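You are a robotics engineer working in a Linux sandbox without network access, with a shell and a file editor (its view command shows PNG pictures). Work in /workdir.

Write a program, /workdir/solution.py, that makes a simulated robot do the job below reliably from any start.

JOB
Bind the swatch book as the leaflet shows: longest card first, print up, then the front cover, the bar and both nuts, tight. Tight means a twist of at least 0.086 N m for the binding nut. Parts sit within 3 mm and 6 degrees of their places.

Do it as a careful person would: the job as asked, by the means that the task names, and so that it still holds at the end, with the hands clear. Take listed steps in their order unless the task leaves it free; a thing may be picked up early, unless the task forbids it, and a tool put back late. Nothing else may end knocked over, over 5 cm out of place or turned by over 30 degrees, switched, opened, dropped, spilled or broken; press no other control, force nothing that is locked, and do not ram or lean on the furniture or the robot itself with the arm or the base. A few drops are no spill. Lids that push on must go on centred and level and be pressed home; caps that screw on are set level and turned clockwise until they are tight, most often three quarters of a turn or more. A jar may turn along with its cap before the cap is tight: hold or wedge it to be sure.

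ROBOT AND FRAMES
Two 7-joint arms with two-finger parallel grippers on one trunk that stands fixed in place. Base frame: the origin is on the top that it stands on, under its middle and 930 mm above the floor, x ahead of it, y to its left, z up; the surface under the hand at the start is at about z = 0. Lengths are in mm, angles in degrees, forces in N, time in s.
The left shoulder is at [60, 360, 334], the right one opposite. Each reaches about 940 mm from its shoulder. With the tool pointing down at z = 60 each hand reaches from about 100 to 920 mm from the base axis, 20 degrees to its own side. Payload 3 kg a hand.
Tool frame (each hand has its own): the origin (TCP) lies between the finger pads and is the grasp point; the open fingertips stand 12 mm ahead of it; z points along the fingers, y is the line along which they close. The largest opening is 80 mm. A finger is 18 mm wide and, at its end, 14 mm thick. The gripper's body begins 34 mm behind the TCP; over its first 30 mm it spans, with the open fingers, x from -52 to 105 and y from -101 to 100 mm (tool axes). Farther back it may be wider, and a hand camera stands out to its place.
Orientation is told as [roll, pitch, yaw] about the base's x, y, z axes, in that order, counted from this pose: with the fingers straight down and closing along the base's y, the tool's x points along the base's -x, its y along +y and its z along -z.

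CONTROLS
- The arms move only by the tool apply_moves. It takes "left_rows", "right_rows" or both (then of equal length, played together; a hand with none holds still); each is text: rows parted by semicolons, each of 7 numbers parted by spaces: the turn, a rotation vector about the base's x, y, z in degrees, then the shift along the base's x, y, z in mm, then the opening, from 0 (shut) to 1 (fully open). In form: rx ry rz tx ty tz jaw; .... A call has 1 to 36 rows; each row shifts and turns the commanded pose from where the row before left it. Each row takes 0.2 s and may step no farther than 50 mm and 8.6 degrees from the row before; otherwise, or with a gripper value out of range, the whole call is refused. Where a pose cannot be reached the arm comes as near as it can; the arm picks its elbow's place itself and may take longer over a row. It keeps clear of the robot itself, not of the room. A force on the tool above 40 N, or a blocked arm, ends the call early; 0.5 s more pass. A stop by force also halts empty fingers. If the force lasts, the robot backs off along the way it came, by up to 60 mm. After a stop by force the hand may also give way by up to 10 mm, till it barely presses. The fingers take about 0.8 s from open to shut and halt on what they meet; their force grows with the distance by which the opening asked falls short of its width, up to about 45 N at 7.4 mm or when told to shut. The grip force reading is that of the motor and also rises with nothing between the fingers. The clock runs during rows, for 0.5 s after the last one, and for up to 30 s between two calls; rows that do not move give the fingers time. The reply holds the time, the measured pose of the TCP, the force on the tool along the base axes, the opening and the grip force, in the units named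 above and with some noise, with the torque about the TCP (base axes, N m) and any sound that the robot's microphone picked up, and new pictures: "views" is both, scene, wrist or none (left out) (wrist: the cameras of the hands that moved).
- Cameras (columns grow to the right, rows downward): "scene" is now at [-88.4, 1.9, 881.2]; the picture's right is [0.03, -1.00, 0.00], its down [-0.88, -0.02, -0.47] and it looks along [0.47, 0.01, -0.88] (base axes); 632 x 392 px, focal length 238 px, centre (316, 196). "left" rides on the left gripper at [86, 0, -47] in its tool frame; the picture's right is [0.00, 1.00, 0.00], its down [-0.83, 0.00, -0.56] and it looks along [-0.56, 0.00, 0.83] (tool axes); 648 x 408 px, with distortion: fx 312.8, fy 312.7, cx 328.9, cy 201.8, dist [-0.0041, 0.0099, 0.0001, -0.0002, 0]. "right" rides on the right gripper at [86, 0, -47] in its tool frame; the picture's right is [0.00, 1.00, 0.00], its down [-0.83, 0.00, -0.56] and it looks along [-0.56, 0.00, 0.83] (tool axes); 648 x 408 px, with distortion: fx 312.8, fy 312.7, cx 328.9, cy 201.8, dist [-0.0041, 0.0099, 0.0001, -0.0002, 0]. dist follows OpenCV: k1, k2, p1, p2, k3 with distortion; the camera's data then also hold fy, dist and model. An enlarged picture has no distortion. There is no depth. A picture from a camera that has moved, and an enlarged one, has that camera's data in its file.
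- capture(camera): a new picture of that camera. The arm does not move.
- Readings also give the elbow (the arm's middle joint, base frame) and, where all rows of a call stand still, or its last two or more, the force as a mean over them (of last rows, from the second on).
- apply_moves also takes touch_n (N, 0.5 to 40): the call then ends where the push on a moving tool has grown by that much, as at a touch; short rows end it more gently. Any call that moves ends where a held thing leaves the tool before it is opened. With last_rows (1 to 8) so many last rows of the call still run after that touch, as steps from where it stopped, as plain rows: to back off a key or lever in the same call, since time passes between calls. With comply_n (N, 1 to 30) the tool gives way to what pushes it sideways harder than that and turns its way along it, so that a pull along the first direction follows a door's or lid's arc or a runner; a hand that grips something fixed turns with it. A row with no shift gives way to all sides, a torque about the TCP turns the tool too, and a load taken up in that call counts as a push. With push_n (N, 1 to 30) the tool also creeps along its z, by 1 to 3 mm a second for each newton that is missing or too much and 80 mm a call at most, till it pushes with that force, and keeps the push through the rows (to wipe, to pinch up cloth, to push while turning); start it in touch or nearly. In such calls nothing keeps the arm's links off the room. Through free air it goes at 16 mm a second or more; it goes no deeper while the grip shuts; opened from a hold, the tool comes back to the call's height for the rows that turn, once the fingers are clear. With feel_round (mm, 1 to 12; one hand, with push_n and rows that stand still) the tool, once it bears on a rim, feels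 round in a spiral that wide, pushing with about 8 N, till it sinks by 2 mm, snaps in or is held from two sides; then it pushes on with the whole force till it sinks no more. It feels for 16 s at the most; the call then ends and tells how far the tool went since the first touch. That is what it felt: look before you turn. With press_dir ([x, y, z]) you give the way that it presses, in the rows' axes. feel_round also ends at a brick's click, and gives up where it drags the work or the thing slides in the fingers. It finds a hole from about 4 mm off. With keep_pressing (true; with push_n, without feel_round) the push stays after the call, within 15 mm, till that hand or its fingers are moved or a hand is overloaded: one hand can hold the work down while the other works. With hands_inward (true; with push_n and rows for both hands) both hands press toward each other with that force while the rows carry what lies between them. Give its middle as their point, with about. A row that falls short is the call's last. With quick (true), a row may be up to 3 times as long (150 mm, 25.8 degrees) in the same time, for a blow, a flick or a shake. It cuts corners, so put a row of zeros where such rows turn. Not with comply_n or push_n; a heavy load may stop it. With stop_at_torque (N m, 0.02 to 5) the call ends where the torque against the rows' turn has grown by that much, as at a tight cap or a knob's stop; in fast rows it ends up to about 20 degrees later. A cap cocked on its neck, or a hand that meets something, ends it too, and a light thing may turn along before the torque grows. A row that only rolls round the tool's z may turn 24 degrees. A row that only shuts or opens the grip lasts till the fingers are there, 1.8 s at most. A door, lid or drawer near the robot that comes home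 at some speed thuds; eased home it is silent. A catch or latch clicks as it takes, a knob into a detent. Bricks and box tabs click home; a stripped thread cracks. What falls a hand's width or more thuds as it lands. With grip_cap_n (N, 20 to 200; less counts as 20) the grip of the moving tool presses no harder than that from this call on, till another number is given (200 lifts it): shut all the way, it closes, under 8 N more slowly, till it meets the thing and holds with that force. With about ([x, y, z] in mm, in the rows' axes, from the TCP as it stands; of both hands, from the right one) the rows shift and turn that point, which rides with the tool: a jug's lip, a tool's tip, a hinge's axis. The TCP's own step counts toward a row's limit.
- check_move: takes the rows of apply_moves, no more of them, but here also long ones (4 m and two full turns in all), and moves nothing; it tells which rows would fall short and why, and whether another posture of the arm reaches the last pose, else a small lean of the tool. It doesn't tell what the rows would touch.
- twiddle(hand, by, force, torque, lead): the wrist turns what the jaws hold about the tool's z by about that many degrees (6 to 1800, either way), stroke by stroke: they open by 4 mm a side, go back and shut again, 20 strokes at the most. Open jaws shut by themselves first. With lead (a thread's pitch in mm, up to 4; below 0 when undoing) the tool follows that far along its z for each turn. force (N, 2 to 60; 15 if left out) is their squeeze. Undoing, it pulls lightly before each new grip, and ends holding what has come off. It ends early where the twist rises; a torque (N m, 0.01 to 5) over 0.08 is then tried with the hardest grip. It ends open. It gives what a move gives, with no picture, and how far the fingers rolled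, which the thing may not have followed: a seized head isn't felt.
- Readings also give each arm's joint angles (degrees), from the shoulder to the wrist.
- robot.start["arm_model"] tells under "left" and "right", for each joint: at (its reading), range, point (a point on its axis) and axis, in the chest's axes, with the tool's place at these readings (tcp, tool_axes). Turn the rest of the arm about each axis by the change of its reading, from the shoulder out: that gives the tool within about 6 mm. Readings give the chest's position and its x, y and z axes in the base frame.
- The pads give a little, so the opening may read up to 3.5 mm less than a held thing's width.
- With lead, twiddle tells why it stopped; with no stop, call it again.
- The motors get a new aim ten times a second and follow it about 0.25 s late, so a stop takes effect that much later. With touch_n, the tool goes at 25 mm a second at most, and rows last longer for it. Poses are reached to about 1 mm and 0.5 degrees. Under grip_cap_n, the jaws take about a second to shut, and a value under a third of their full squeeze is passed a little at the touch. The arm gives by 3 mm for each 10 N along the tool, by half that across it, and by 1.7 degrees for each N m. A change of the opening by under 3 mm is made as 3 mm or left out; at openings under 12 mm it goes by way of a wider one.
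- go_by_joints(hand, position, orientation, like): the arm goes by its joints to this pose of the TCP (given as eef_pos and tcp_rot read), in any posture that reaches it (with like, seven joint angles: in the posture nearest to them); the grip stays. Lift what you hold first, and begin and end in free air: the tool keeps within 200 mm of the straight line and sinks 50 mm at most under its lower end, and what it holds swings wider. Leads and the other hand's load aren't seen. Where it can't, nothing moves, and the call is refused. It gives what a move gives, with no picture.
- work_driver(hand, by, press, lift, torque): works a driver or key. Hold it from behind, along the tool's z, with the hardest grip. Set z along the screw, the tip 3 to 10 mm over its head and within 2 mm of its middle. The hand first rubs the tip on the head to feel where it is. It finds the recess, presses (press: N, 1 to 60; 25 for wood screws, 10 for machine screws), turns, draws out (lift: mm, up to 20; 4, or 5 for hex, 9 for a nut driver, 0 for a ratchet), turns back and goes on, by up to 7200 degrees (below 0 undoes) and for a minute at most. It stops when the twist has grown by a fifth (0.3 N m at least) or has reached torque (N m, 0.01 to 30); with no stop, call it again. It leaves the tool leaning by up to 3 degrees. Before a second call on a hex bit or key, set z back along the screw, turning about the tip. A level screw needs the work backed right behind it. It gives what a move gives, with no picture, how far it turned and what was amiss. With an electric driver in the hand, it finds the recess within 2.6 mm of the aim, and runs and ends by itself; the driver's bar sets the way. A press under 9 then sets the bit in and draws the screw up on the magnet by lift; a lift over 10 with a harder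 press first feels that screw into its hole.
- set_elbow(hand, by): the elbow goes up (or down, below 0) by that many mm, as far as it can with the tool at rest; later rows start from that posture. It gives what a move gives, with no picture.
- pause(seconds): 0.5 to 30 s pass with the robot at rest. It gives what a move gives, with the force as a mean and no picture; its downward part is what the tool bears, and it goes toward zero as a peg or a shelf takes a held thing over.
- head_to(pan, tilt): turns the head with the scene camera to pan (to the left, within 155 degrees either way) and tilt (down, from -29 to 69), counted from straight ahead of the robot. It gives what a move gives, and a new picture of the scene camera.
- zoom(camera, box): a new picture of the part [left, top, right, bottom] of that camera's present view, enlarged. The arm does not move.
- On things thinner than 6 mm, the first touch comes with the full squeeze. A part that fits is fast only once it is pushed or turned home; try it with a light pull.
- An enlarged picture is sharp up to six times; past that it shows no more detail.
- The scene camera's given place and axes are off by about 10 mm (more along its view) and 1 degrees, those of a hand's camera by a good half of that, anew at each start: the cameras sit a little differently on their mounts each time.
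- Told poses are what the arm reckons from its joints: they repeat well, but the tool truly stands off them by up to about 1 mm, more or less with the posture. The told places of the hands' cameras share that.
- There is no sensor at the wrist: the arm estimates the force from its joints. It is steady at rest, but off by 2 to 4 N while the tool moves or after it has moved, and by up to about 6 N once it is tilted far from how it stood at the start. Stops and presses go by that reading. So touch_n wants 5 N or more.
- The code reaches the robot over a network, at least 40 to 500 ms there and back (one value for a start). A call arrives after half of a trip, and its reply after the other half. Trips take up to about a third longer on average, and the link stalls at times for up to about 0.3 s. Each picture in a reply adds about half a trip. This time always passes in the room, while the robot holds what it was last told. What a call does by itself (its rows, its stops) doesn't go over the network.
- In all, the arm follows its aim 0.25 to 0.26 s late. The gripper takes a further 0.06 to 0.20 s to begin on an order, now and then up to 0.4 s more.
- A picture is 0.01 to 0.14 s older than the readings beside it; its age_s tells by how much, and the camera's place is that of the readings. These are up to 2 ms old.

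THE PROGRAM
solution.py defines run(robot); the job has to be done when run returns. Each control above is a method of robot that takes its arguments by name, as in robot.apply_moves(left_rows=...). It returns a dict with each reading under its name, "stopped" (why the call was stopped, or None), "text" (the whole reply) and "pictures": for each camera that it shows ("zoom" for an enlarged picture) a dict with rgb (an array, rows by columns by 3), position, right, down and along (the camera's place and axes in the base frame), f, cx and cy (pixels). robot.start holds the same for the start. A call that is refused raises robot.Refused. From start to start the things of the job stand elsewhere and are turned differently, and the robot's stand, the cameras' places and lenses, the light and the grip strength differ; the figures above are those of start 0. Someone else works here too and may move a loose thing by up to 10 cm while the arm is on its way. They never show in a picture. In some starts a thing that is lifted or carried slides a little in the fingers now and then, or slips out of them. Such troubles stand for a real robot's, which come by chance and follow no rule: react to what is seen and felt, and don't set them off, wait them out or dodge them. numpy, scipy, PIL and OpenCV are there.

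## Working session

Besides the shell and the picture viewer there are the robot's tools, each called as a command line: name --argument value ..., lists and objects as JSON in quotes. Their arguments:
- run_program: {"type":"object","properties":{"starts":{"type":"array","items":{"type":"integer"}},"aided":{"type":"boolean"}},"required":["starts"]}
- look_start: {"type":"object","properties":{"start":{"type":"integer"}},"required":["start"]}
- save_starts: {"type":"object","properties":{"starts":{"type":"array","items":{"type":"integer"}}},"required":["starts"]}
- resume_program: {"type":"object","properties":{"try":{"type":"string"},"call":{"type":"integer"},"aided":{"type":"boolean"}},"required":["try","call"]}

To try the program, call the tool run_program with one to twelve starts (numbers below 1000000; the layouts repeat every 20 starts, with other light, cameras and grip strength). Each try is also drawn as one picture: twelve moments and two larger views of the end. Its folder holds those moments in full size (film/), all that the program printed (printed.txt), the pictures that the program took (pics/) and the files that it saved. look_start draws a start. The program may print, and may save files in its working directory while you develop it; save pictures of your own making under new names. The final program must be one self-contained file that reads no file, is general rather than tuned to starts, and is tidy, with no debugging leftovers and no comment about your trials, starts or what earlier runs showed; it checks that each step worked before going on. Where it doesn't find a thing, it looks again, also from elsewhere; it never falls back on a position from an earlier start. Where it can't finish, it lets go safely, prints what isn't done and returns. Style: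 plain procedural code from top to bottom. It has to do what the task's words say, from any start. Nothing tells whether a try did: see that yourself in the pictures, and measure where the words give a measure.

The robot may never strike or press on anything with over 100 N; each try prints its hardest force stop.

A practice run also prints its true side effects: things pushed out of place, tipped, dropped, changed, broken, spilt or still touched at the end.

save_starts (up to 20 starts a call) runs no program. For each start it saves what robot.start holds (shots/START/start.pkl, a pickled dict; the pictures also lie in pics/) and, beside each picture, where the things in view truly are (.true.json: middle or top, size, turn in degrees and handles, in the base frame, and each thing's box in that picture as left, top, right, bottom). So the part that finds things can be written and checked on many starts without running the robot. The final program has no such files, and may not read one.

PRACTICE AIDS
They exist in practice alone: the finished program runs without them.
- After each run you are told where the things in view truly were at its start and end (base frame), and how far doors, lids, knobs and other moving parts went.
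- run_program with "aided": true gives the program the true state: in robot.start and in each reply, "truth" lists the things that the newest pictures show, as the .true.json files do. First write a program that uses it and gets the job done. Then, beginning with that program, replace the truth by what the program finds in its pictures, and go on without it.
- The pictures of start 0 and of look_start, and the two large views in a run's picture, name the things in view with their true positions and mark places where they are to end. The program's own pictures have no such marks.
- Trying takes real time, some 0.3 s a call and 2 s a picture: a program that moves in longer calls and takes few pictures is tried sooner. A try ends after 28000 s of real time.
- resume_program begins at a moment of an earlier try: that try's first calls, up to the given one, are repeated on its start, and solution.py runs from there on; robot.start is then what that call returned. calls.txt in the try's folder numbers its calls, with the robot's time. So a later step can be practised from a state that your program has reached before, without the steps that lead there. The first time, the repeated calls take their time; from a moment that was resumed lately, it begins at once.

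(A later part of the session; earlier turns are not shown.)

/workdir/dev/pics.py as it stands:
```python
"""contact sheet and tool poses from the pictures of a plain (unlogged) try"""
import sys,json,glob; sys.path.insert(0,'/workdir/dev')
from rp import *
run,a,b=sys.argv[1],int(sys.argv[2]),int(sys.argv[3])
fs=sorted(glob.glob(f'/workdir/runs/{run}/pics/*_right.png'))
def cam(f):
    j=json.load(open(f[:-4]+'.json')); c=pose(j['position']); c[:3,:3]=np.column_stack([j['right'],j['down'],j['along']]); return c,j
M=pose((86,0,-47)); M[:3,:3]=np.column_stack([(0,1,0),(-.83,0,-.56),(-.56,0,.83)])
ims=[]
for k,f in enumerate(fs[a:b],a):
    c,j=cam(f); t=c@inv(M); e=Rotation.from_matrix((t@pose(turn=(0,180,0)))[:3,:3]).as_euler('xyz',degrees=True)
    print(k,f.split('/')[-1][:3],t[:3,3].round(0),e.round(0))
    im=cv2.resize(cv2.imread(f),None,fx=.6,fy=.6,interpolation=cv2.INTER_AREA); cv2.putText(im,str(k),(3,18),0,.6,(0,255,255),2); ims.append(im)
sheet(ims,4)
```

```bash
cd /workdir; sed -n 800,1142p solution.py
```

```text
             and length_of(card) < 1.4 * length_of(part)]
    return min(rests, default=part.pose, key=lambda rest: (not is_clear(rest @ grips(part)[0]),
                                                           is_near(rest, part.pose, 20, 20),
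                                                           norm(rest - part.pose)))


def low_things(part):
    """Points on top of what else lies on the board: the nest, the other parts and the strips."""
    back = world.back
    nest = grid(np.arange(back.tail - NEST, back.head + NEST, 3),
                np.linspace(-1, 1, 20) * (back.width / 2 + NEST))
    points = [carry(back.pose, nest)]
    for other in world.parts:
        if other is not part and other.pose is not None:
            points.append(carry(other.pose, other.face))
        if other.home is not None:
            xs = np.add.outer((-0.3 * length_of(other), 0.3 * length_of(other)), (-4, 0, 4))
            points.append(carry(other.home, grid(xs, np.arange(-16, 17, 4), -other.thick)))
    return np.vstack([group.reshape(-1, 3) for group in points])


def crowding(frame, opening, low):
    """0 for a pose that leaves the hand enough room and suits the arm; the more, the worse."""
    boxes = hand_boxes(opening)
    shortfalls = [1 - distance(boxes, frame, world.tall) / 16,
                  1 - distance(boxes[1:], frame, low) / 3,
                  1 - distance(boxes, frame, carry(world.back.pose, world.back.posts)) / 3,
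                  8 - wrist_reach(frame) / 40,
                  abs(wrist_turn(frame)) / 5 - 30]
    return 4 * np.maximum(shortfalls, 0).sum()


def lift_needed(part, frame, low):
    """How much higher than this pose the fingertips must stay to keep off what lies under them."""
    opening = opening_for(part)
    x, y, z = carry(inv(frame), low).T
    under = (abs(x) < 11) & (abs(y) > span_of(part) / 2 - 3) & (abs(y) < opening / 2 + 16)
    floor = BOARD_TOP if part.pose[2, 3] - part.thick > BOARD_TOP / 2 else 0
    return max(0, floor + 0.5 - fingertip_height(frame, opening), 12.5 - z[under].min(initial=99))


def choose_grip(part, frame):
    """The best grip for the part at this pose and at its next one, and what speaks against it."""
    low, rest, opening = low_things(part), rest_for(part), opening_for(part)
    level, choices = unrolling(part, frame), []
    for rank, way in enumerate(grips(part)):
        lift = lift_needed(part, frame @ level @ way, low)
        grip = level @ raised(way, min(lift, 6))
        goal = release_pose(part, grip) if is_steady(grip) else rest
        cost = crowding(frame @ grip, opening, low) + crowding(goal @ grip, opening, low)
        cost += sum(is_near(frame @ grip, failed, 12, 20) for failed in part.failures)
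        cost += lift / 12 + max(0, lift - 6) + (goal is rest) / 2 + np.sqrt(rank) / 30
        choices.append((grip, cost))
        if cost < 0.03:
            break
    return min(choices, key=lambda choice: choice[1])


def seek(robot, part, frame):
    """Looks for a part that was lost near this pose, from high enough to see all of it."""
    x, y = (frame @ middle_of(part))[:2, 3]
    station = hand_at((x, y, 150), 0, 15)
    while not is_clear(station):
        station = raised(station, 15)
    part.pose = hunt(look_from(robot, station), part)


def close_in(robot, part):
    """Brings the open hand over where the part should be; True once it is measured from there."""
    for _ in range(3):
        grasp = part.pose @ choose_grip(part, part.pose)[0]
        if distance(hand_boxes(world.opening), grasp, world.tall) < -6:
            return False
        view = look_from(robot, raised(grasp, HOVER + max(0, BOARD_TOP + 10 - grasp[2, 3])))
        frame = track(view, part, part.pose)
        if frame is not None and not lacks_holes(view, part, frame):
            part.pose = frame
            return True
        seek(robot, part, part.pose)
        if part.pose is None:
            break
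    return False


def find(robot, part):
    """Looks for the part where it was last seen, then from one lookout after the other."""
    world.opening = opening_for(part)
    unwind_wrist(robot)
    for lookout in [None] + lookouts():
        if lookout is not None:
            part.pose = detect(look_from(robot, lookout), part)
        if part.pose is not None:
            suspect = part.pose @ middle_of(part)
            if close_in(robot, part):
                part.misses = []
                return True
            part.misses.append(suspect)
    return False


def plan_shove(part, cost):
    """A stroke that pushes a fallen card along a free lane to a better grip, or None."""
    flat_on_board = is_near(part.pose, level_at(part.pose, BOARD_TOP + part.thick), 2, 4)
    if part.kind != "card" or not flat_on_board:
        return None
    low, best = low_things(part), None
    for shift in (*range(-200, -30, 20), *range(40, 201, 20)):
        lane = ((part.tail + min(shift, 0), 0, -99),
                (part.head + max(shift, 0), part.width / 2, 99))
        goal = part.pose @ pose((shift, 0, 0))
        near_edge = beyond_board((goal @ middle_of(part))[:3, 3]) > -30
        if near_edge or distance([lane], part.pose, low) < -2:
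            continue
        there = choose_grip(part, goal)[1] + abs(shift) / 300
        behind = part.pose @ pose((part.tail - 18 if shift > 0 else part.head + 18, 0, 0))
        for turn in (0, 90, 180, 270):
            stroke = [level_at(behind, BOARD_TOP + 1) @ hand_at((x, 0, 12), turn)
                      for x in (0, shift + 9 * np.sign(shift))]
            against = sum(crowding(frame, 0, low) - min(0, distance(hand_boxes(0), frame, low))
                          for frame in path(*stroke))
            if there + against < cost:
                cost, best = there + against, stroke
    return best


def shove(robot, part, start, finish):
    """Makes the stroke with shut fingers and looks where the card has got to."""
    world.opening = 0
    travel(robot, raised(start, HOVER))
    if creep(robot, start):
        creep(robot, finish)
    creep(robot, raised(tool(), HOVER))
    world.opening = opening_for(part)
    seek(robot, part, pose((tool() - raised(start, HOVER))[:3, 3]) @ part.pose)


def take(robot, part, grip):
    """Grips the part; gives its pose in the tool's frame, or None with the hand open."""
    grasp = part.pose @ grip
    over = raised(grasp, tool()[2, 3] - grasp[2, 3])
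    if not is_near(tool(), over, 3, 3):
        travel(robot, over)
    arrived = creep(robot, grasp)
    frame = track(look(robot), part, part.pose)
    if frame is not None:
        if not is_near(frame @ grip, grasp, 3, 5):
            part.pose = frame
            return None
        if arrived:
            held = inv(tool()) @ frame
            set_opening(robot, 0, grip_cap_n=20)
            if is_held(part):
                return held
            set_opening(robot, opening_for(part))
    part.failures.append(grasp)
    return None


# ---------------------------------------------------------------- putting it on the posts

def measure_held(robot, part, held):
    """The part's pose in the tool's frame as the camera sees it now, or None."""
    view = look(robot)
    if not is_held(part):
        return None
    frame = best_fit(view, part, [view.tool @ held], [LEVEL, LOOSE])
    if frame is None or not is_near(frame, view.tool @ held, 1, 1.5):
        slides = [pose((x, 0, z), (0, swing, 0)) for swing in (0, -6, 6, -12, 12, -18, 18)
                  for z in (0, 3, -3, 6) for x in sorted(range(-10, 11, 2), key=abs)]
        frame = best_fit(view, part, [view.tool @ slide @ held for slide in slides], [CLOSE])
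        frame = best_fit(view, part, [frame], [CLOSE])
    return None if frame is None else inv(view.tool) @ frame


def over_tips(part, target, gap):
    """The pose above the target at which the part's underside is so far over the posts' tips."""
    return level_at(target, world.back.pose[2, 3] + POST_HEIGHT + part.thick + gap)


def bring(robot, part, held, target):
    """Lifts the part and carries it to above the target; gives what measure_held then does."""
    above = over_tips(part, target, 10)
    rise = above[2, 3] - (tool() @ held)[2, 3]
    if rise > 5:
        creep(robot, raised(tool(), rise))
    if is_held(part):
        travel(robot, above @ inv(held), part, held)
    return measure_held(robot, part, held)


def lay_down(robot, part, held):
    """Lays the part at a resting place, unless it has fallen, and looks where it is. Ends open."""
    rest = rest_for(part)
    if is_held(part):
        seen = bring(robot, part, held, rest)
        held = held if seen is None else seen
    if is_held(part):
        grasp = rest @ inv(held)
        spare = fingertip_height(grasp, opening_for(part)) - BOARD_TOP - 0.5
        creep(robot, raised(grasp, max(0.5, -spare)))
    set_opening(robot, opening_for(part))
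    seek(robot, part, tool() @ held)


def slide_down(robot, part, held, target):
    """Lowers the held part along the posts, feeling its way where it catches.

    Once it is threaded the posts may hide its holes; then it is enough that the hand gets there.
    """
    threaded = (tool() @ held)[2, 3] < over_tips(part, target, -3)[2, 3]
    if not creep(robot, target @ inv(held)) and is_held(part):
        play(robot, [tool()] * 5, push_n=5, feel_round=2, press_dir=[0, 0, -1])
    seen = measure_held(robot, part, held)
    if seen is None:
        return threaded and is_held(part) and is_near(tool() @ held, target, 3, 3)
    frame = tool() @ seen
    return frame[2, 3] < target[2, 3] + 2.5 and tilt_of(frame) < 5


def thread(robot, part, held):
    """Carries the part to the posts and slides it on; if that fails, lays it down. Ends open."""
    seat = seat_of(part)
    for _ in range(6):
        seen = bring(robot, part, held, seat)
        if seen is None:
            break
        held = seen
        if not is_near(tool() @ held, over_tips(part, seat, 10), 2.5, 2):
            continue
        stages = [over_tips(part, seat, -7), release_pose(part, inv(held))]
        if stages[0][2, 3] < stages[1][2, 3] + 3:
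            del stages[0]
        if all(slide_down(robot, part, held, stage) for stage in stages):
            set_opening(robot, opening_for(part))
            part.pose = raised(seat, NUT_TRAVEL if part.kind == "nut" else 0)
            return
        if not is_held(part):
            break
    lay_down(robot, part, held)


def is_on_posts(part):
    """Whether a flat part lies at its seat, or a nut stands on its post."""
    offset = inv(seat_of(part)) @ part.pose
    aside, height, turn = norm(offset[:2, 3]), offset[2, 3], abs(yaw_of(offset))
    if part.kind == "nut":
        return aside < 4 and -2 < height < NUT_TRAVEL + 2 and tilt_of(offset) < 6
    if part.kind == "bar":
        turn = min(turn, 180 - turn)
    return aside < 2.2 and abs(height) < 2 and max(turn, tilt_of(offset)) < 3


def place(robot, part):
    """Gets the part onto the posts, taking it anew as often as it needs."""
    shoves = 0
    for _ in range(12):
        if not find(robot, part):
            return False
        if is_on_posts(part):
            if part.kind == "card":
                offset = (part.pose - world.back.pose)[:2, 3]
                world.back.pose[:2, 3] += offset - np.clip(offset, -0.4, 0.4)
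            return True
        grip, cost = choose_grip(part, part.pose)
        stroke = plan_shove(part, cost) if cost > 2.5 and shoves < 2 else None
        if stroke is not None:
            shove(robot, part, *stroke)
            shoves += 1
            continue
        if cost > 9 or len(part.failures) > 4:
            return False
        held = take(robot, part, grip)
        if held is not None and is_steady(grip):
            thread(robot, part, held)
        elif held is not None:
            lay_down(robot, part, held)
    return False


def tighten(robot, part):
    """Screws the nut down; True once it has stopped at the full torque and sits on the bar."""
    seat = seat_of(part)
    grip = grips(part)[0]
    world.opening = opening_for(part)
    resisted = False
    for _ in range(9):
        guess = raised(seat, part.pose[2, 3] - seat[2, 3])
        view = look_from(robot, raised(guess @ grip, HOVER))
        frame = best_fit(view, part, [guess, seat, raised(seat, NUT_TRAVEL / 2)], [ON_POST])
        if frame is None:
            if not place(robot, part):
                return False
            continue
        part.pose = frame
        height = frame[2, 3] - seat[2, 3]
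        if resisted and height < 1.5:
            return True
        resisted = False
        if creep(robot, raised(seat, max(0, height)) @ grip, grip_cap_n=200):
            world.reply = robot.twiddle(hand="right", by=1800, force=40, torque=TORQUE, lead=LEAD)
            resisted = "torque asked for" in (world.reply["stopped"] or "")
    return False


# ---------------------------------------------------------------- the job

def bind(robot):
    """Fits the parts in order; a nut is done only when it is still tight with both on."""
    if not (park_left_hand(robot) and survey(robot)):
        return
    nuts = [part for part in world.parts if part.kind == "nut"]
    for part in world.parts:
        if not place(robot, part) or (part.kind == "nut" and not tighten(robot, part)):
            return
        part.done = part.kind != "nut"
    for part in nuts:
        part.done = tighten(robot, part)


def withdraw(robot):
    """Sets down whatever the hand still holds, and takes the hand up and clear."""
    if world.opening == 0:
        creep(robot, raised(tool(), BOARD_TOP + 13 - tool()[2, 3]))
        set_opening(robot, min(FULL_OPENING, world.reply["right_grip_width"] + 12))
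    unwind_wrist(robot)
    play(robot, path(tool(), raised(tool(), max(0, 250 - tool()[2, 3]))))


def run(robot):
    world.reply = robot.start
    world.opening = FULL_OPENING
    world.mount = told_mount(robot.start)
    world.zone = pose((370, 0, BOARD_TOP))
    world.board = np.array(BOARD_COLOUR)
    world.tall = np.zeros((0, 3))
    world.back, world.parts = make_kit()
    for step in (bind, withdraw):
        try:
            step(robot)
        except robot.Refused as refusal:
            print("The robot refused a call:", refusal)
    left = [part.name for part in world.parts if not part.done]
    print("Not done: " + ", ".join(left) if left else "The book is bound and both nuts are tight.")
```

```bash
cd /workdir; export OMP_NUM_THREADS=1; python3 dev/pics.py 034_start147 14 100; cp /tmp/m.png /tmp/m147.png; awk '{t=$2; d=t-p; p=t; printf "%s(%.1f)%s ", $1,d,($4=="apply_moves"?"":"["$4"]")} END{print ""}' runs/034_start147/calls.txt; grep -v apply_moves runs/034_start147/calls.txt; awk 'NF>4' runs/034_start147/calls.txt | head
```

```text
14 038 [ 487. -106.   90.] [-0. -0.  0.]
15 040 [ 487. -105.   26.] [-0. -0.  0.]
16 046 [382.   7.  76.] [-0. -0.  0.]
17 048 [382.   6.  58.] [-0. -0. -0.]
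18 052 [382.   6.  28.] [-0.  0. -0.]
19 056 [381.   6.  93.] [ 0. -1.  0.]
20 058 [356. 196.  90.] [-0. -0.  0.]
21 061 [356. 196.  27.] [-0.  0.  0.]
22 066 [382.   6.  75.] [-0.  0.  0.]
23 068 [381.   6.  60.] [-0.  0.  0.]
24 072 [382.   6.  32.] [-0.  0. -0.]
25 076 [382.   6.  94.] [ 0. -0.  0.]
26 079 [ 347. -185.   91.] [ 0. 19.  1.]
27 082 [ 346. -184.   26.] [-0. 20. -0.]
28 087 [382.   6.  76.] [-0. 20. -0.]
29 089 [382.   5.  58.] [-0. 20. -0.]
30 091 [382.   6.  37.] [-0. 20. -0.]
31 095 [382.   6.  97.] [-0. -0.  0.]
32 097 [486. 119.  91.] [-0. -0.  0.]
33 100 [486. 118.  26.] [-0. -0.  0.]
34 105 [382.   7.  74.] [-0. -0.  0.]
35 107 [382.   6.  58.] [-0. -0. -0.]
36 110 [382.   6.  38.] [-0. -0. -0.]
37 114 [381.   6. 100.] [-0. -0.  0.]
38 116 [326. 119.  91.] [-0. -0.  0.]
39 119 [327. 118.  26.] [-0. -0.  0.]
40 124 [383.   6.  76.] [-0. -0.  0.]
41 126 [383.   6.  58.] [-0. -0.  0.]
42 128 [382.   6.  40.] [-0. -0.  0.]
43 132 [383.   6. 104.] [ 0. -0.  0.]
44 134 [ 487. -183.   90.] [ 0. -0.  0.]
45 136 [ 486. -184.   27.] [-0.  0.  0.]
46 141 [382.   6.  75.] [-0.  0.  0.]
47 143 [382.   5.  59.] [0. 0. 0.]
48 145 [382.   7.  43.] [-0.  0.  0.]
49 149 [382.   6. 107.] [-0.  0.  0.]
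50 152 [420. 197.  91.] [   0.   20. -180.]
51 154 [421. 195.  26.] [   0.   20. -180.]
52 159 [406. 118.  76.] [   0.   20. -180.]
53 163 [449. 119. 150.] [-0. 15. -0.]
54 166 [471. 118.  90.] [ 0. -0.  0.]
55 168 [472. 119.  26.] [-0. -0.  0.]
56 172 [381.   7.  75.] [-1. -0.  0.]
57 175 [382.   6.  58.] [-0. -0. -0.]
58 177 [383.   6.  46.] [-0. -0. -0.]
59 180 [382.   7. 110.] [-0. -0.  0.]
60 182 [ 297. -106.   90.] [-0. -0.  0.]
61 185 [ 297. -106.   27.] [-0. -1.  0.]
62 189 [381.   6.  76.] [ 0. -0.  0.]
63 191 [381.   6.  59.] [-1. -0. -0.]
64 193 [382.   6.  49.] [-0. -0.  0.]
65 197 [382.   6. 113.] [-0. -0.  0.]
66 199 [457.  26.  88.] [ -0.  -0. -21.]
67 201 [458.  25.  25.] [ -0.  -0. -21.]
68 206 [372.   6.  82.] [ 0.  0. 90.]
69 208 [371.   5.  65.] [-0. -0. 90.]
70 212 [372.   6.  51.] [-0. -0. 90.]
71 215 [372.   5. 116.] [-0. -0. 90.]
72 218 [503.  37.  91.] [-0. -0.  0.]
73 221 [504.  33.  26.] [  0.  -0. -30.]
74 225 [396.   6.  83.] [ -0.  -0. -29.]
75 227 [396.   5.  66.] [  0.  -0. -30.]
76 231 [396.   7. 132.] [ 0. -0.  0.]
77 233 [397.   6. 131.] [ 0. -0.  0.]
78 238 [395.   6. 130.] [-0. -0. -0.]
79 243 [396.   5. 128.] [ 0. -0.  0.]
80 248 [396.   6. 126.] [-0. -0.  0.]
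81 250 [511. -10.  90.] [  0.  -0. -30.]
82 253 [514. -13.  26.] [ -0.  -0. -30.]
83 255 [513. -13.  90.] [-0. -0. 30.]
84 257 [513. -13. 151.] [-0. 15.  0.]
85 259 [485.  58.  85.] [-5. -8. 61.]
86 263 [483.  54.  25.] [-0. -1.  1.]
87 267 [347.   6.  83.] [-0. -0.  0.]
88 269 [347.   6.  65.] [ 0. -0.  0.]
89 272 [348.   5. 132.] [ 0. -0.  0.]
90 274 [348.   6. 132.] [-0. -0.  0.]
91 279 [348.   6. 130.] [-0. -0.  0.]
92 284 [348.   6. 128.] [ 0. -0. -0.]
93 288 [347.   6. 126.] [-0. -0.  0.]
94 291 [396.   7. 126.] [-0. -0.  0.]
95 295 [396.   5. 125.] [ 0. -0.  0.]
96 297 [348.   6. 124.] [-0. -0.  0.]
97 301 [348.   6. 125.] [ 0. -0.  0.]
1(2.3) 2(3.0) 3(1.0) 4(6.1) 5(1.8) 6(1.5) 7(1.0) 8(2.2) 9(1.0) 10(2.2) 11(1.8) 12(1.4) 13(1.1) 14(1.4) 15(1.0) 16(2.1) 17(1.0) 18(1.4) 19(1.0) 20(1.6) 21(1.0) 22(7.3) 23(1.0) 24(3.4) 25(1.0) 26(3.4) 27(1.0) 28(5.9) 29(1.0) 30(3.6) 31(1.1) 32(1.9) 33(2.7) 34(1.7) 35(1.0) 36(1.7) 37(1.1) 38(1.5) 39(1.8) 40(1.0) 41(1.5) 42(4.4) 43(1.0) 44(2.3) 45(1.0) 46(3.6) 47(1.1) 48(2.0) 49(2.8) 50(1.9) 51(1.0) 52(1.6) 53(1.1) 54(1.6) 55(1.7) 56(1.0) 57(1.4) 58(4.3) 59(1.0) 60(4.8) 61(1.0) 62(6.3) 63(1.0) 64(2.1) 65(2.8) 66(2.0) 67(1.0) 68(1.8) 69(1.0) 70(1.8) 71(1.1) 72(3.2) 73(4.3) 74(1.1) 75(2.3) 76(1.0) 77(3.7) 78(1.1) 79(2.0) 80(2.8) 81(1.8) 82(1.0) 83(1.7) 84(1.1) 85(1.6) 86(1.4) 87(1.0) 88(1.4) 89(3.7) 90(1.1) 91(2.3) 92(1.0) 93(3.7) 94(1.0) 95(2.0) 96(2.8) 97(1.7) 98(1.0) 99(1.8) 100(1.0) 101(1.7) 102(1.1) 103(1.4) 104(3.5) 105(1.0) 106(2.7) 107(1.0) 108(3.7) 109(1.1) 110(2.0) 111(2.9) 112(2.1) 113(1.0) 114(1.6) 115(1.0) 116(1.8) 117(1.1) 118(1.4) 119(3.5) 120(1.0) 121(8.6) 122(1.0) 123(5.4) 124(1.0) 125(2.1) 126(2.8) 127(1.2) 128(1.1) 129(2.9) 130(1.3) 131(6.5) 132(1.1) 133(2.9) 134(1.0) 135(3.7) 136(1.0) 137(2.1) 138(2.8) 139(1.6) 140(1.1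) 141(1.7) 142(1.0) 143(1.5) 144(1.0) 145(1.4) 146(3.4) 147(1.1) 148(2.3) 149(1.1) 150(3.6) 151(1.1) 152(2.0) 153(2.8) 154(1.7) 155(1.1) 156(1.7) 157(1.0) 158(1.4) 159(1.0) 160(1.4) 161(3.3) 162(1.1) 163(2.0) 164(1.0) 165(3.6) 166(1.1) 167(1.8) 168(3.2) 169(3.7) 170(1.0) 171(1.7) 172(1.1) 173(1.6) 174(1.3) 175(3.9) 176(1.1) 177(1.4) 178(1.6) 179(1.1) 180(3.9) 181(1.0) 182(1.9) 183(3.4) 184(1.1) 185(2.0) 186(3.3) 187(1.5) 188(1.0) 189(1.7) 190(1.1) 191(1.4) 192(2.4) 193(1.0) 194(1.3) 195(1.0) 196(3.7) 197(63.0)[twiddle] 198(3.9) 199(1.0) 200(3.7) 201(62.3)[twiddle] 202(3.9) 203(1.0) 204(3.7) 205(25.4)[twiddle] 206(2.9) 207(1.0) 208(2.4) 209(1.0) 210(1.4) 211(3.6) 212(1.1) 213(3.5) 214(1.0) 215(2.6) 216(1.1) 217(3.9) 218(1.0) 219(2.7) 220(3.2) 221(1.0) 222(2.1) 223(3.1) 224(1.7) 225(1.0) 226(1.8) 227(1.0) 228(1.4) 229(1.7) 230(1.0) 231(1.3) 232(1.0) 233(3.6) 234(62.7)[twiddle] 235(3.8) 236(1.1) 237(3.6) 238(62.8)[twiddle] 239(3.9) 240(1.1) 241(3.7) 242(25.3)[twiddle] 243(2.7) 244(1.1) 245(1.5) 246(1.1) 247(3.6) 248(11.6)[twiddle] 249(1.9) 250(1.0) 251(1.4) 252(1.1) 253(3.5) 254(12.0)[twiddle] 255(1.6) 256(1.0) 257(2.0) 
197 452.0 s twiddle
201 522.9 s twiddle
205 556.9 s twiddle
234 673.7 s twiddle
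238 745.0 s twiddle
242 779.0 s twiddle
248 800.6 s twiddle
254 821.5 s twiddle
```

```bash
cd /workdir; export OMP_NUM_THREADS=1; python3 dev/pics.py 034_start143 14 110; cp /tmp/m.png /tmp/m143.png; ls dev; cat build.sh
```

```text
14 038 [ 485. -107.   90.] [-0. -0.  0.]
15 040 [ 485. -106.   27.] [-0. -0.  0.]
16 046 [381.   6.  76.] [ 0. -0. -0.]
17 048 [381.   5.  77.] [-0.  4. -0.]
18 051 [381.   6.  59.] [0. 3. 0.]
19 053 [380.   6.  29.] [-0.  4. -0.]
20 058 [381.   5.  93.] [-0. -0. -0.]
21 060 [355. 195.  90.] [ 0. -0. -0.]
22 063 [355. 195.  26.] [ 0. -0.  0.]
23 068 [380.   6.  76.] [ 0. -0.  0.]
24 070 [380.   6.  58.] [ 0. -0.  0.]
25 073 [380.   5.  32.] [ 0. -0.  1.]
26 077 [381.   6.  75.] [ 0. -1.  1.]
27 079 [380.   5.  75.] [ 1. -5.  0.]
28 082 [379.   5.  58.] [ 1. -6.  0.]
29 085 [379.   4.  33.] [ 1. -6.  1.]
30 089 [380.   5.  75.] [ 1. -6.  1.]
31 091 [379.   6.  74.] [  1. -11.  -0.]
32 094 [380.   5.  58.] [  1. -11.  -0.]
33 099 [379.   4.  32.] [  0. -11.   0.]
34 102 [380.   5.  93.] [-0.  0. -1.]
35 105 [ 345. -185.   90.] [ 0. -0.  0.]
36 107 [ 346. -184.   27.] [ 0. -0.  0.]
37 112 [380.   5.  76.] [ 0. -0.  0.]
38 114 [381.   5.  59.] [ 0. -0. -0.]
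39 116 [381.   5.  34.] [ 0. -1.  0.]
40 120 [381.   5.  98.] [-0. -0.  0.]
41 122 [484. 117.  90.] [ 0. -0. -0.]
42 124 [485. 117.  26.] [ 0. -0. -0.]
43 129 [380.   4.  76.] [ 0. -0. -0.]
44 131 [380.   5.  58.] [ 0. -0. -0.]
45 134 [380.   5.  38.] [ 0. -0. -0.]
46 138 [380.   4. 100.] [ 0. -0. -0.]
47 140 [325. 117.  90.] [ 0. -0. -0.]
48 142 [326. 117.  27.] [ 0. -0. -0.]
49 147 [381.   5.  76.] [ 0. -0. -0.]
50 149 [381.   5.  59.] [ 0. -0. -0.]
51 151 [380.   4.  40.] [ 1. -1. -0.]
52 154 [381.   4. 104.] [ 0. -0. -0.]
53 157 [ 484. -184.   91.] [-0. -0. -0.]
54 159 [ 486. -185.   26.] [ 0. -0.  0.]
55 164 [380.   3.  75.] [ 0. -0.  0.]
56 166 [381.   6.  76.] [1. 2. 0.]
57 168 [381.   4.  57.] [1. 2. 0.]
58 170 [381.   4.  45.] [1. 2. 0.]
59 174 [379.   5. 107.] [-0. -0.  0.]
60 176 [420. 194.  90.] [  -0.   20. -180.]
61 179 [421. 195.  26.] [   0.   20. -180.]
62 183 [405. 117.  77.] [   0.   20. -180.]
63 188 [448. 117. 150.] [-0. 15. -0.]
64 190 [470. 116.  90.] [ 0. -0.  0.]
65 192 [471. 116.  25.] [ 0. -0.  0.]
66 196 [381.   4.  75.] [ 0. -0.  0.]
67 199 [380.   5.  58.] [ 0. -0.  0.]
68 201 [380.   5.  46.] [ 0. -0.  0.]
69 204 [381.   4. 109.] [-0.  0.  0.]
70 206 [ 296. -107.   90.] [ 0. -0.  0.]
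71 208 [ 295. -107.   26.] [-0. -0.  0.]
72 213 [380.   5.  76.] [ 0. -0.  0.]
73 215 [380.   5.  59.] [ 0. -0. -0.]
74 218 [379.   5.  50.] [-0. -0. -0.]
75 221 [380.   4. 112.] [ 0. -0. -0.]
76 223 [449.   6.  90.] [-0. 10.  0.]
77 226 [448.   5.  25.] [-0. 10.  0.]
78 228 [448.   5.  89.] [ 0. 10.  0.]
79 230 [448.   5.  25.] [ 0. 10.  0.]
80 232 [449.   5.  89.] [ 0. 10. -0.]
81 234 [448.   5.  25.] [-0. 10.  0.]
82 239 [370.   4.  83.] [-0. 10. 90.]
83 241 [370.   4.  65.] [-1. 10. 90.]
84 244 [370.   4.  55.] [-1. 10. 90.]
85 247 [370.   5. 117.] [ 0. -0. 90.]
86 250 [510. -30.  90.] [-0.  0. -0.]
87 253 [503. -23.  26.] [-0. -0.  0.]
88 257 [393.   4.  83.] [-0. -0.  0.]
89 259 [394.   5.  66.] [-0. -0.  0.]
90 262 [394.   5. 133.] [-0. -0.  0.]
91 264 [394.   4. 131.] [-0. -0.  0.]
92 270 [394.   4. 130.] [-0. -0.  0.]
93 275 [393.   4. 129.] [ 0. -0. -0.]
94 280 [394.   5. 126.] [-0. -0.  0.]
95 282 [508.  27.  90.] [  0.   0. -30.]
96 285 [503.  33.  26.] [  0.  -0. -30.]
97 289 [345.   4.  83.] [  0.  -0. -30.]
98 291 [346.   5.  67.] [  0.  -0. -30.]
99 294 [347.   4. 132.] [-0.  0.  0.]
100 296 [347.   5. 131.] [-0. -0.  0.]
101 302 [346.   4. 131.] [-0. -0. -0.]
102 307 [346.   5. 127.] [ 0. -0.  0.]
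103 311 [346.   4. 127.] [ 0. -0.  0.]
104 313 [394.   5. 126.] [ 0.  0. -0.]
105 318 [394.   4. 126.] [-0. -0.  0.]
106 320 [347.   4. 126.] [-0.  0. -0.]
107 324 [346.   4. 126.] [ 0. -0.  0.]
cache_init.py
ct.sh
drops.py
endlook.py
flips.py
lib0.py
lib1.py
liftdrops.py
maps.py
mont.py
nutdrops.py
pics.py
plain.py
rp.py
stats.py
stop0.py
stop2.py
t_bar.py
t_bar2.py
t_bar3.py
t_black.py
t_cal.py
t_cal2.py
t_col.py
t_held.py
t_init.py
t_margin.py
t_margin2.py
t_plan.py
t_track.py
t_way.py
t_way2.py
t_way3.py
vis.py
wrap.py
#!/bin/bash
# usage: build.sh [final | extra dev files...]
cd /workdir
if [ "$1" = final ]; then cat src/a_head.py src/b_move.py > solution.py; else cat src/a_head.py src/b_move.py dev/wrap.py "$@" > solution.py; fi
python3 -c "import ast;ast.parse(open('solution.py').read())" && wc -l solution.py
```

```bash
cd /workdir; export OMP_NUM_THREADS=1; python3 dev/pics.py 034_start147 79 87 >/dev/null; cp /tmp/m.png /tmp/m147.png; python3 dev/pics.py 034_start143 22 35 >/dev/null; cp /tmp/m.png /tmp/m143a.png;  python3 dev/pics.py 034_start143 76 84 >/dev/null; cp /tmp/m.png /tmp/m143b.png; cat runs/034_start147/pics/253_right.json
```

```text
{"position": [439.5, 30.3, 73.3], "right": [0.4997, 0.8662, -0.003], "down": [0.7184, -0.4125, 0.5601], "along": [0.4839, -0.282, -0.8284], "f": 312.8, "cx": 328.9, "cy": 201.8, "fy": 312.7, "dist": [-0.0041, 0.0099, 0.0001, -0.0002, 0], "model": "radial", "age_s": 0.025}
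```

View /tmp/m147.png

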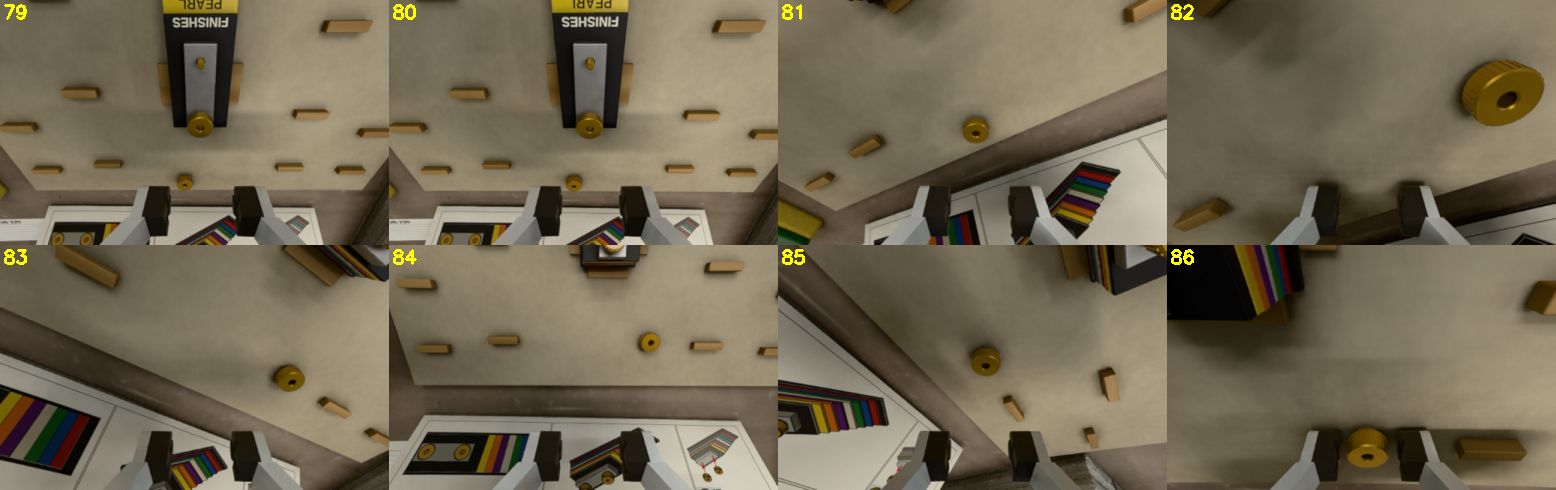

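```bash
cd /workdir; cmp solution.py /tmp/final_034.py && cp solution.py /workdir/src/final_034.py && cat > solution.py <<'EOF'
def run(robot):
    print(robot.start["text"])
    print("STOPPED:", robot.start["stopped"])
EOF
cat dev/wrap.py
```

```text
# ======== development wrapper
import pickle, time as _time
np.set_printoptions(precision=1, suppress=True, linewidth=200)
_LOG = []; _T = open('trace.txt', 'w')
def _p(*a): print(*a, file=_T, flush=True)
def _f(m):
    if m is None: return 'None'
    e = Rotation.from_matrix(m[:3, :3] if m[2, 2] > 0 else (m @ pose(turn=(0, 180, 0)))[:3, :3]).as_euler('xyz', degrees=True)
    return f'{m[:3,3]} {e}'
class _Proxy:
    def __init__(s, r): s.r = r; s.start = r.start; s.Refused = r.Refused; s.seen = {}
    def __getattr__(s, name):
        def call(**k):
            o = getattr(s.r, name)(**k)
            d = {a: b for a, b in o.items() if a != 'text'}
            if 'right' in (o.get('pictures') or {}):
                pic = dict(o['pictures']['right']); pic['rgb'] = cv2.imencode('.png', np.asarray(pic['rgb']))[1]; d['pictures'] = {'right': pic}
            _LOG.append((name, k, d))
            n = sum(len(v.split(';')) for a, v in k.items() if a.endswith('rows'))
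            snd = [l for l in o['text'].split('\n') if 'sound' in l or 'hear' in l or 'rolled' in l or 'first touch' in l]
            if 'right_eef_pos' in o:
                _p(f"#{len(_LOG)} {o['time_s']:.1f} {name[:7]} {n or ''}", {a: b for a, b in k.items() if not a.endswith('rows') and a not in ('camera','hand')} or '', o['right_eef_pos'], o['right_tcp_rot'], 'F', o['right_force'], 'w', o['right_grip_width'], (o['stopped'] or '')[:110], snd or '')
            else: _p(f'#{len(_LOG)}', name, list(o))
            world.truth = o.get('truth') or getattr(world, 'truth', [])
            return o
        return call
def _truth(part):
    n = part.name.replace(' card', ' sample card')
    return ' '.join(f"T{t['centre']} {t['yaw']} {t.get('tilt')}" for t in getattr(world, 'truth', []) if t['name'] == n or (part.kind in ('nut', 'bar') and part.kind in t['name']))
def _wrap(name, fmt):
    g = globals(); f = g[name]
    def w(*a, **k):
        t = _time.process_time(); o = f(*a, **k); s = fmt(o, *a)
        if s != '-': _p('   ', name, s, f'({_time.process_time()-t:.1f}s)')
        return o
    g[name] = w
_mid = lambda p, o: _f(None if o is None else o @ middle_of(p))
_wrap('track', lambda o, v, p, *a: f'{p.name} {_mid(p,o)} {_truth(p)}')
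_wrap('hunt', lambda o, v, p, *a: f'{p.name} {_mid(p,o)} {_truth(p)}')
_wrap('choose_grip', lambda o, p, f: f'{_f(o[0])} cost {o[1]:.2f}' if f is p.pose else '-')
_wrap('shove', lambda o, r, p, *a: f'SHOVED {p.name} {_mid(p,p.pose)}')
_wrap('lay_down', lambda o, r, p, h: f'LAID {p.name} {_mid(p,p.pose)}')
_wrap('measure_held', lambda o, r, p, h: _f(None if o is None else inv(o)))
_wrap('calibrate', lambda o, v: o)
_wrap('place', lambda o, r, p: f'=========== {p.name} {o} book {_f(world.back.pose)}')
_wrap('tighten', lambda o, r, p: f'=========== {p.name} {o} {_f(p.pose)} {_truth(p)}')
_run = run
def run(robot):
    p = _Proxy(robot)
    try: _run(p)
    except _Stop: pass
    finally:
        pickle.dump(dict(log=_LOG, start=robot.start, world=dict(world.__dict__)), open('log.pkl', 'wb'))
        print('calls', len(_LOG), 'time', _LOG[-1][2].get('time_s'))
class _Stop(Exception): pass
```

resume_program --try "034_start147" --call 72

```text
start 147: the program ran to its end; ended at 146 s after 0 calls; force stops 1, the hardest at 40 N; side effects: none; picture: runs/035_start147/film.png
truly, at the start (base frame, mm): back cover middle [325.0, 5.0, 34.0], turned -90.0 degrees; red sample card middle [435.0, -107.0, 21.0], turned -90.0 degrees; blue sample card middle [310.0, 195.0, 21.0], turned -90.0 degrees; green sample card middle [305.0, -185.0, 21.0], turned -90.0 degrees; white sample card middle [450.0, 117.0, 21.0], turned -90.0 degrees; purple sample card middle [295.0, 117.0, 21.0], turned -90.0 degrees; orange sample card middle [460.0, -185.0, 21.0], turned -90.0 degrees; yellow sample card middle [465.0, 195.0, 21.0], turned -90.0 degrees; front cover middle [280.0, -107.0, 21.0], turned -90.0 degrees; binding bar middle [458.0, 24.0, 15.0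], turned 159.0 degrees; binding nut middle [505.0, 33.0, 17.0], turned -90.0 degrees; binding nut middle [514.0, -14.0, 17.0], turned 77.0 degrees; printed sheet middle [555.0, 509.0, 113.0], its own corners [[750.0, 316.0, 113.0], [658.0, 764.0, 113.0], [359.0, 702.0, 113.0], [452.0, 255.0, 113.0]], 100% lying open; printed sheet middle [555.0, 513.0, 114.0], its own corners [[749.0, 318.0, 114.0], [660.0, 766.0, 114.0], [361.0, 707.0, 114.0], [450.0, 259.0, 114.0]], 100% lying open; printed sheet middle [555.0, 516.0, 115.0], its own corners [[750.0, 322.0, 115.0], [659.0, 770.0, 114.0], [360.0, 710.0, 114.0], [451.0, 262.0, 114.0]], 100% lying open; printed sheet bundle middle [555.0, 509.0, 102.0], turned 102.0 degrees
truly, at the end (base frame, mm): back cover middle [325.0, 5.0, 34.0], turned -90.0 degrees; red sample card middle [330.0, 5.0, 17.0], turned -90.0 degrees; blue sample card middle [335.0, 6.0, 20.0], turned -90.0 degrees; green sample card middle [340.0, 6.0, 23.0], turned -90.0 degrees; white sample card middle [450.0, 117.0, 21.0], turned -90.0 degrees; purple sample card middle [295.0, 117.0, 21.0], turned -90.0 degrees; orange sample card middle [460.0, -185.0, 21.0], turned -90.0 degrees; yellow sample card middle [465.0, 195.0, 21.0], turned -90.0 degrees; front cover middle [280.0, -107.0, 21.0], turned -90.0 degrees; binding bar middle [458.0, 24.0, 15.0], turned 159.0 degrees; binding nut middle [505.0, 33.0, 17.0], turned -90.0 degrees; binding nut middle [514.0, -14.0, 17.0], turned 77.0 degrees; beige work board middle [375.0, 5.0, 10.0], turned -90.0 degrees; printed sheet middle [555.0, 539.0, 118.0], its own corners [[750.0, 345.0, 118.0], [659.0, 793.0, 118.0], [360.0, 732.0, 118.0], [451.0, 285.0, 118.0]], 100% lying open; printed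 sheet middle [555.0, 536.0, 118.0], its own corners [[748.0, 341.0, 118.0], [661.0, 789.0, 118.0], [361.0, 731.0, 118.0], [449.0, 282.0, 118.0]], 100% lying open; printed sheet middle [555.0, 532.0, 117.0], its own corners [[750.0, 338.0, 117.0], [659.0, 786.0, 117.0], [360.0, 726.0, 117.0], [451.0, 278.0, 117.0]], 100% lying open
time_s: 146.2
left_eef_pos: [399.7, 560.0, 359.7]
left_tcp_rot: [0.0, 0.0, 0.1]
left_force: [-2.6, -0.5, -1.5]
left_mean force: [-2.64, -0.44, -1.59]
left_wrist_torque: [-0.01, -0.24, 0.02]
left_grip_width: 80.0
left_gripper_force: 0.1
left_joint angles: [-11.8, -29.7, -16.7, 142.7, -8.9, 66.1, -22.7]
left_elbow: [-31.0, 365.1, 647.9]
right_eef_pos: [382.4, 5.5, 36.6]
right_tcp_rot: [-0.1, 19.8, -0.3]
right_force: [-0.3, 0.5, -0.3]
right_mean force: [-0.32, 0.57, -0.38]
right_wrist_torque: [-0.09, 0.1, -0.03]
right_grip_width: 60.5
right_gripper_force: 0.1
right_joint angles: [57.5, 28.9, -11.4, 126.8, 29.9, 42.9, 21.8]
right_elbow: [194.2, -179.9, 572.0]
right joints allow a turn about the tool's z of: [110.0, -290.0]
chest position: [-0.1, -0.0, 334.0]
chest axes: [[1.0, 0.0, 0.0], [0.0, 1.0, 0.0], [0.0, 0.0, 1.0]]
head pan, tilt: [1.2, 61.9]
stops so far: 1, the hardest at 40 N
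STOPPED: None
```

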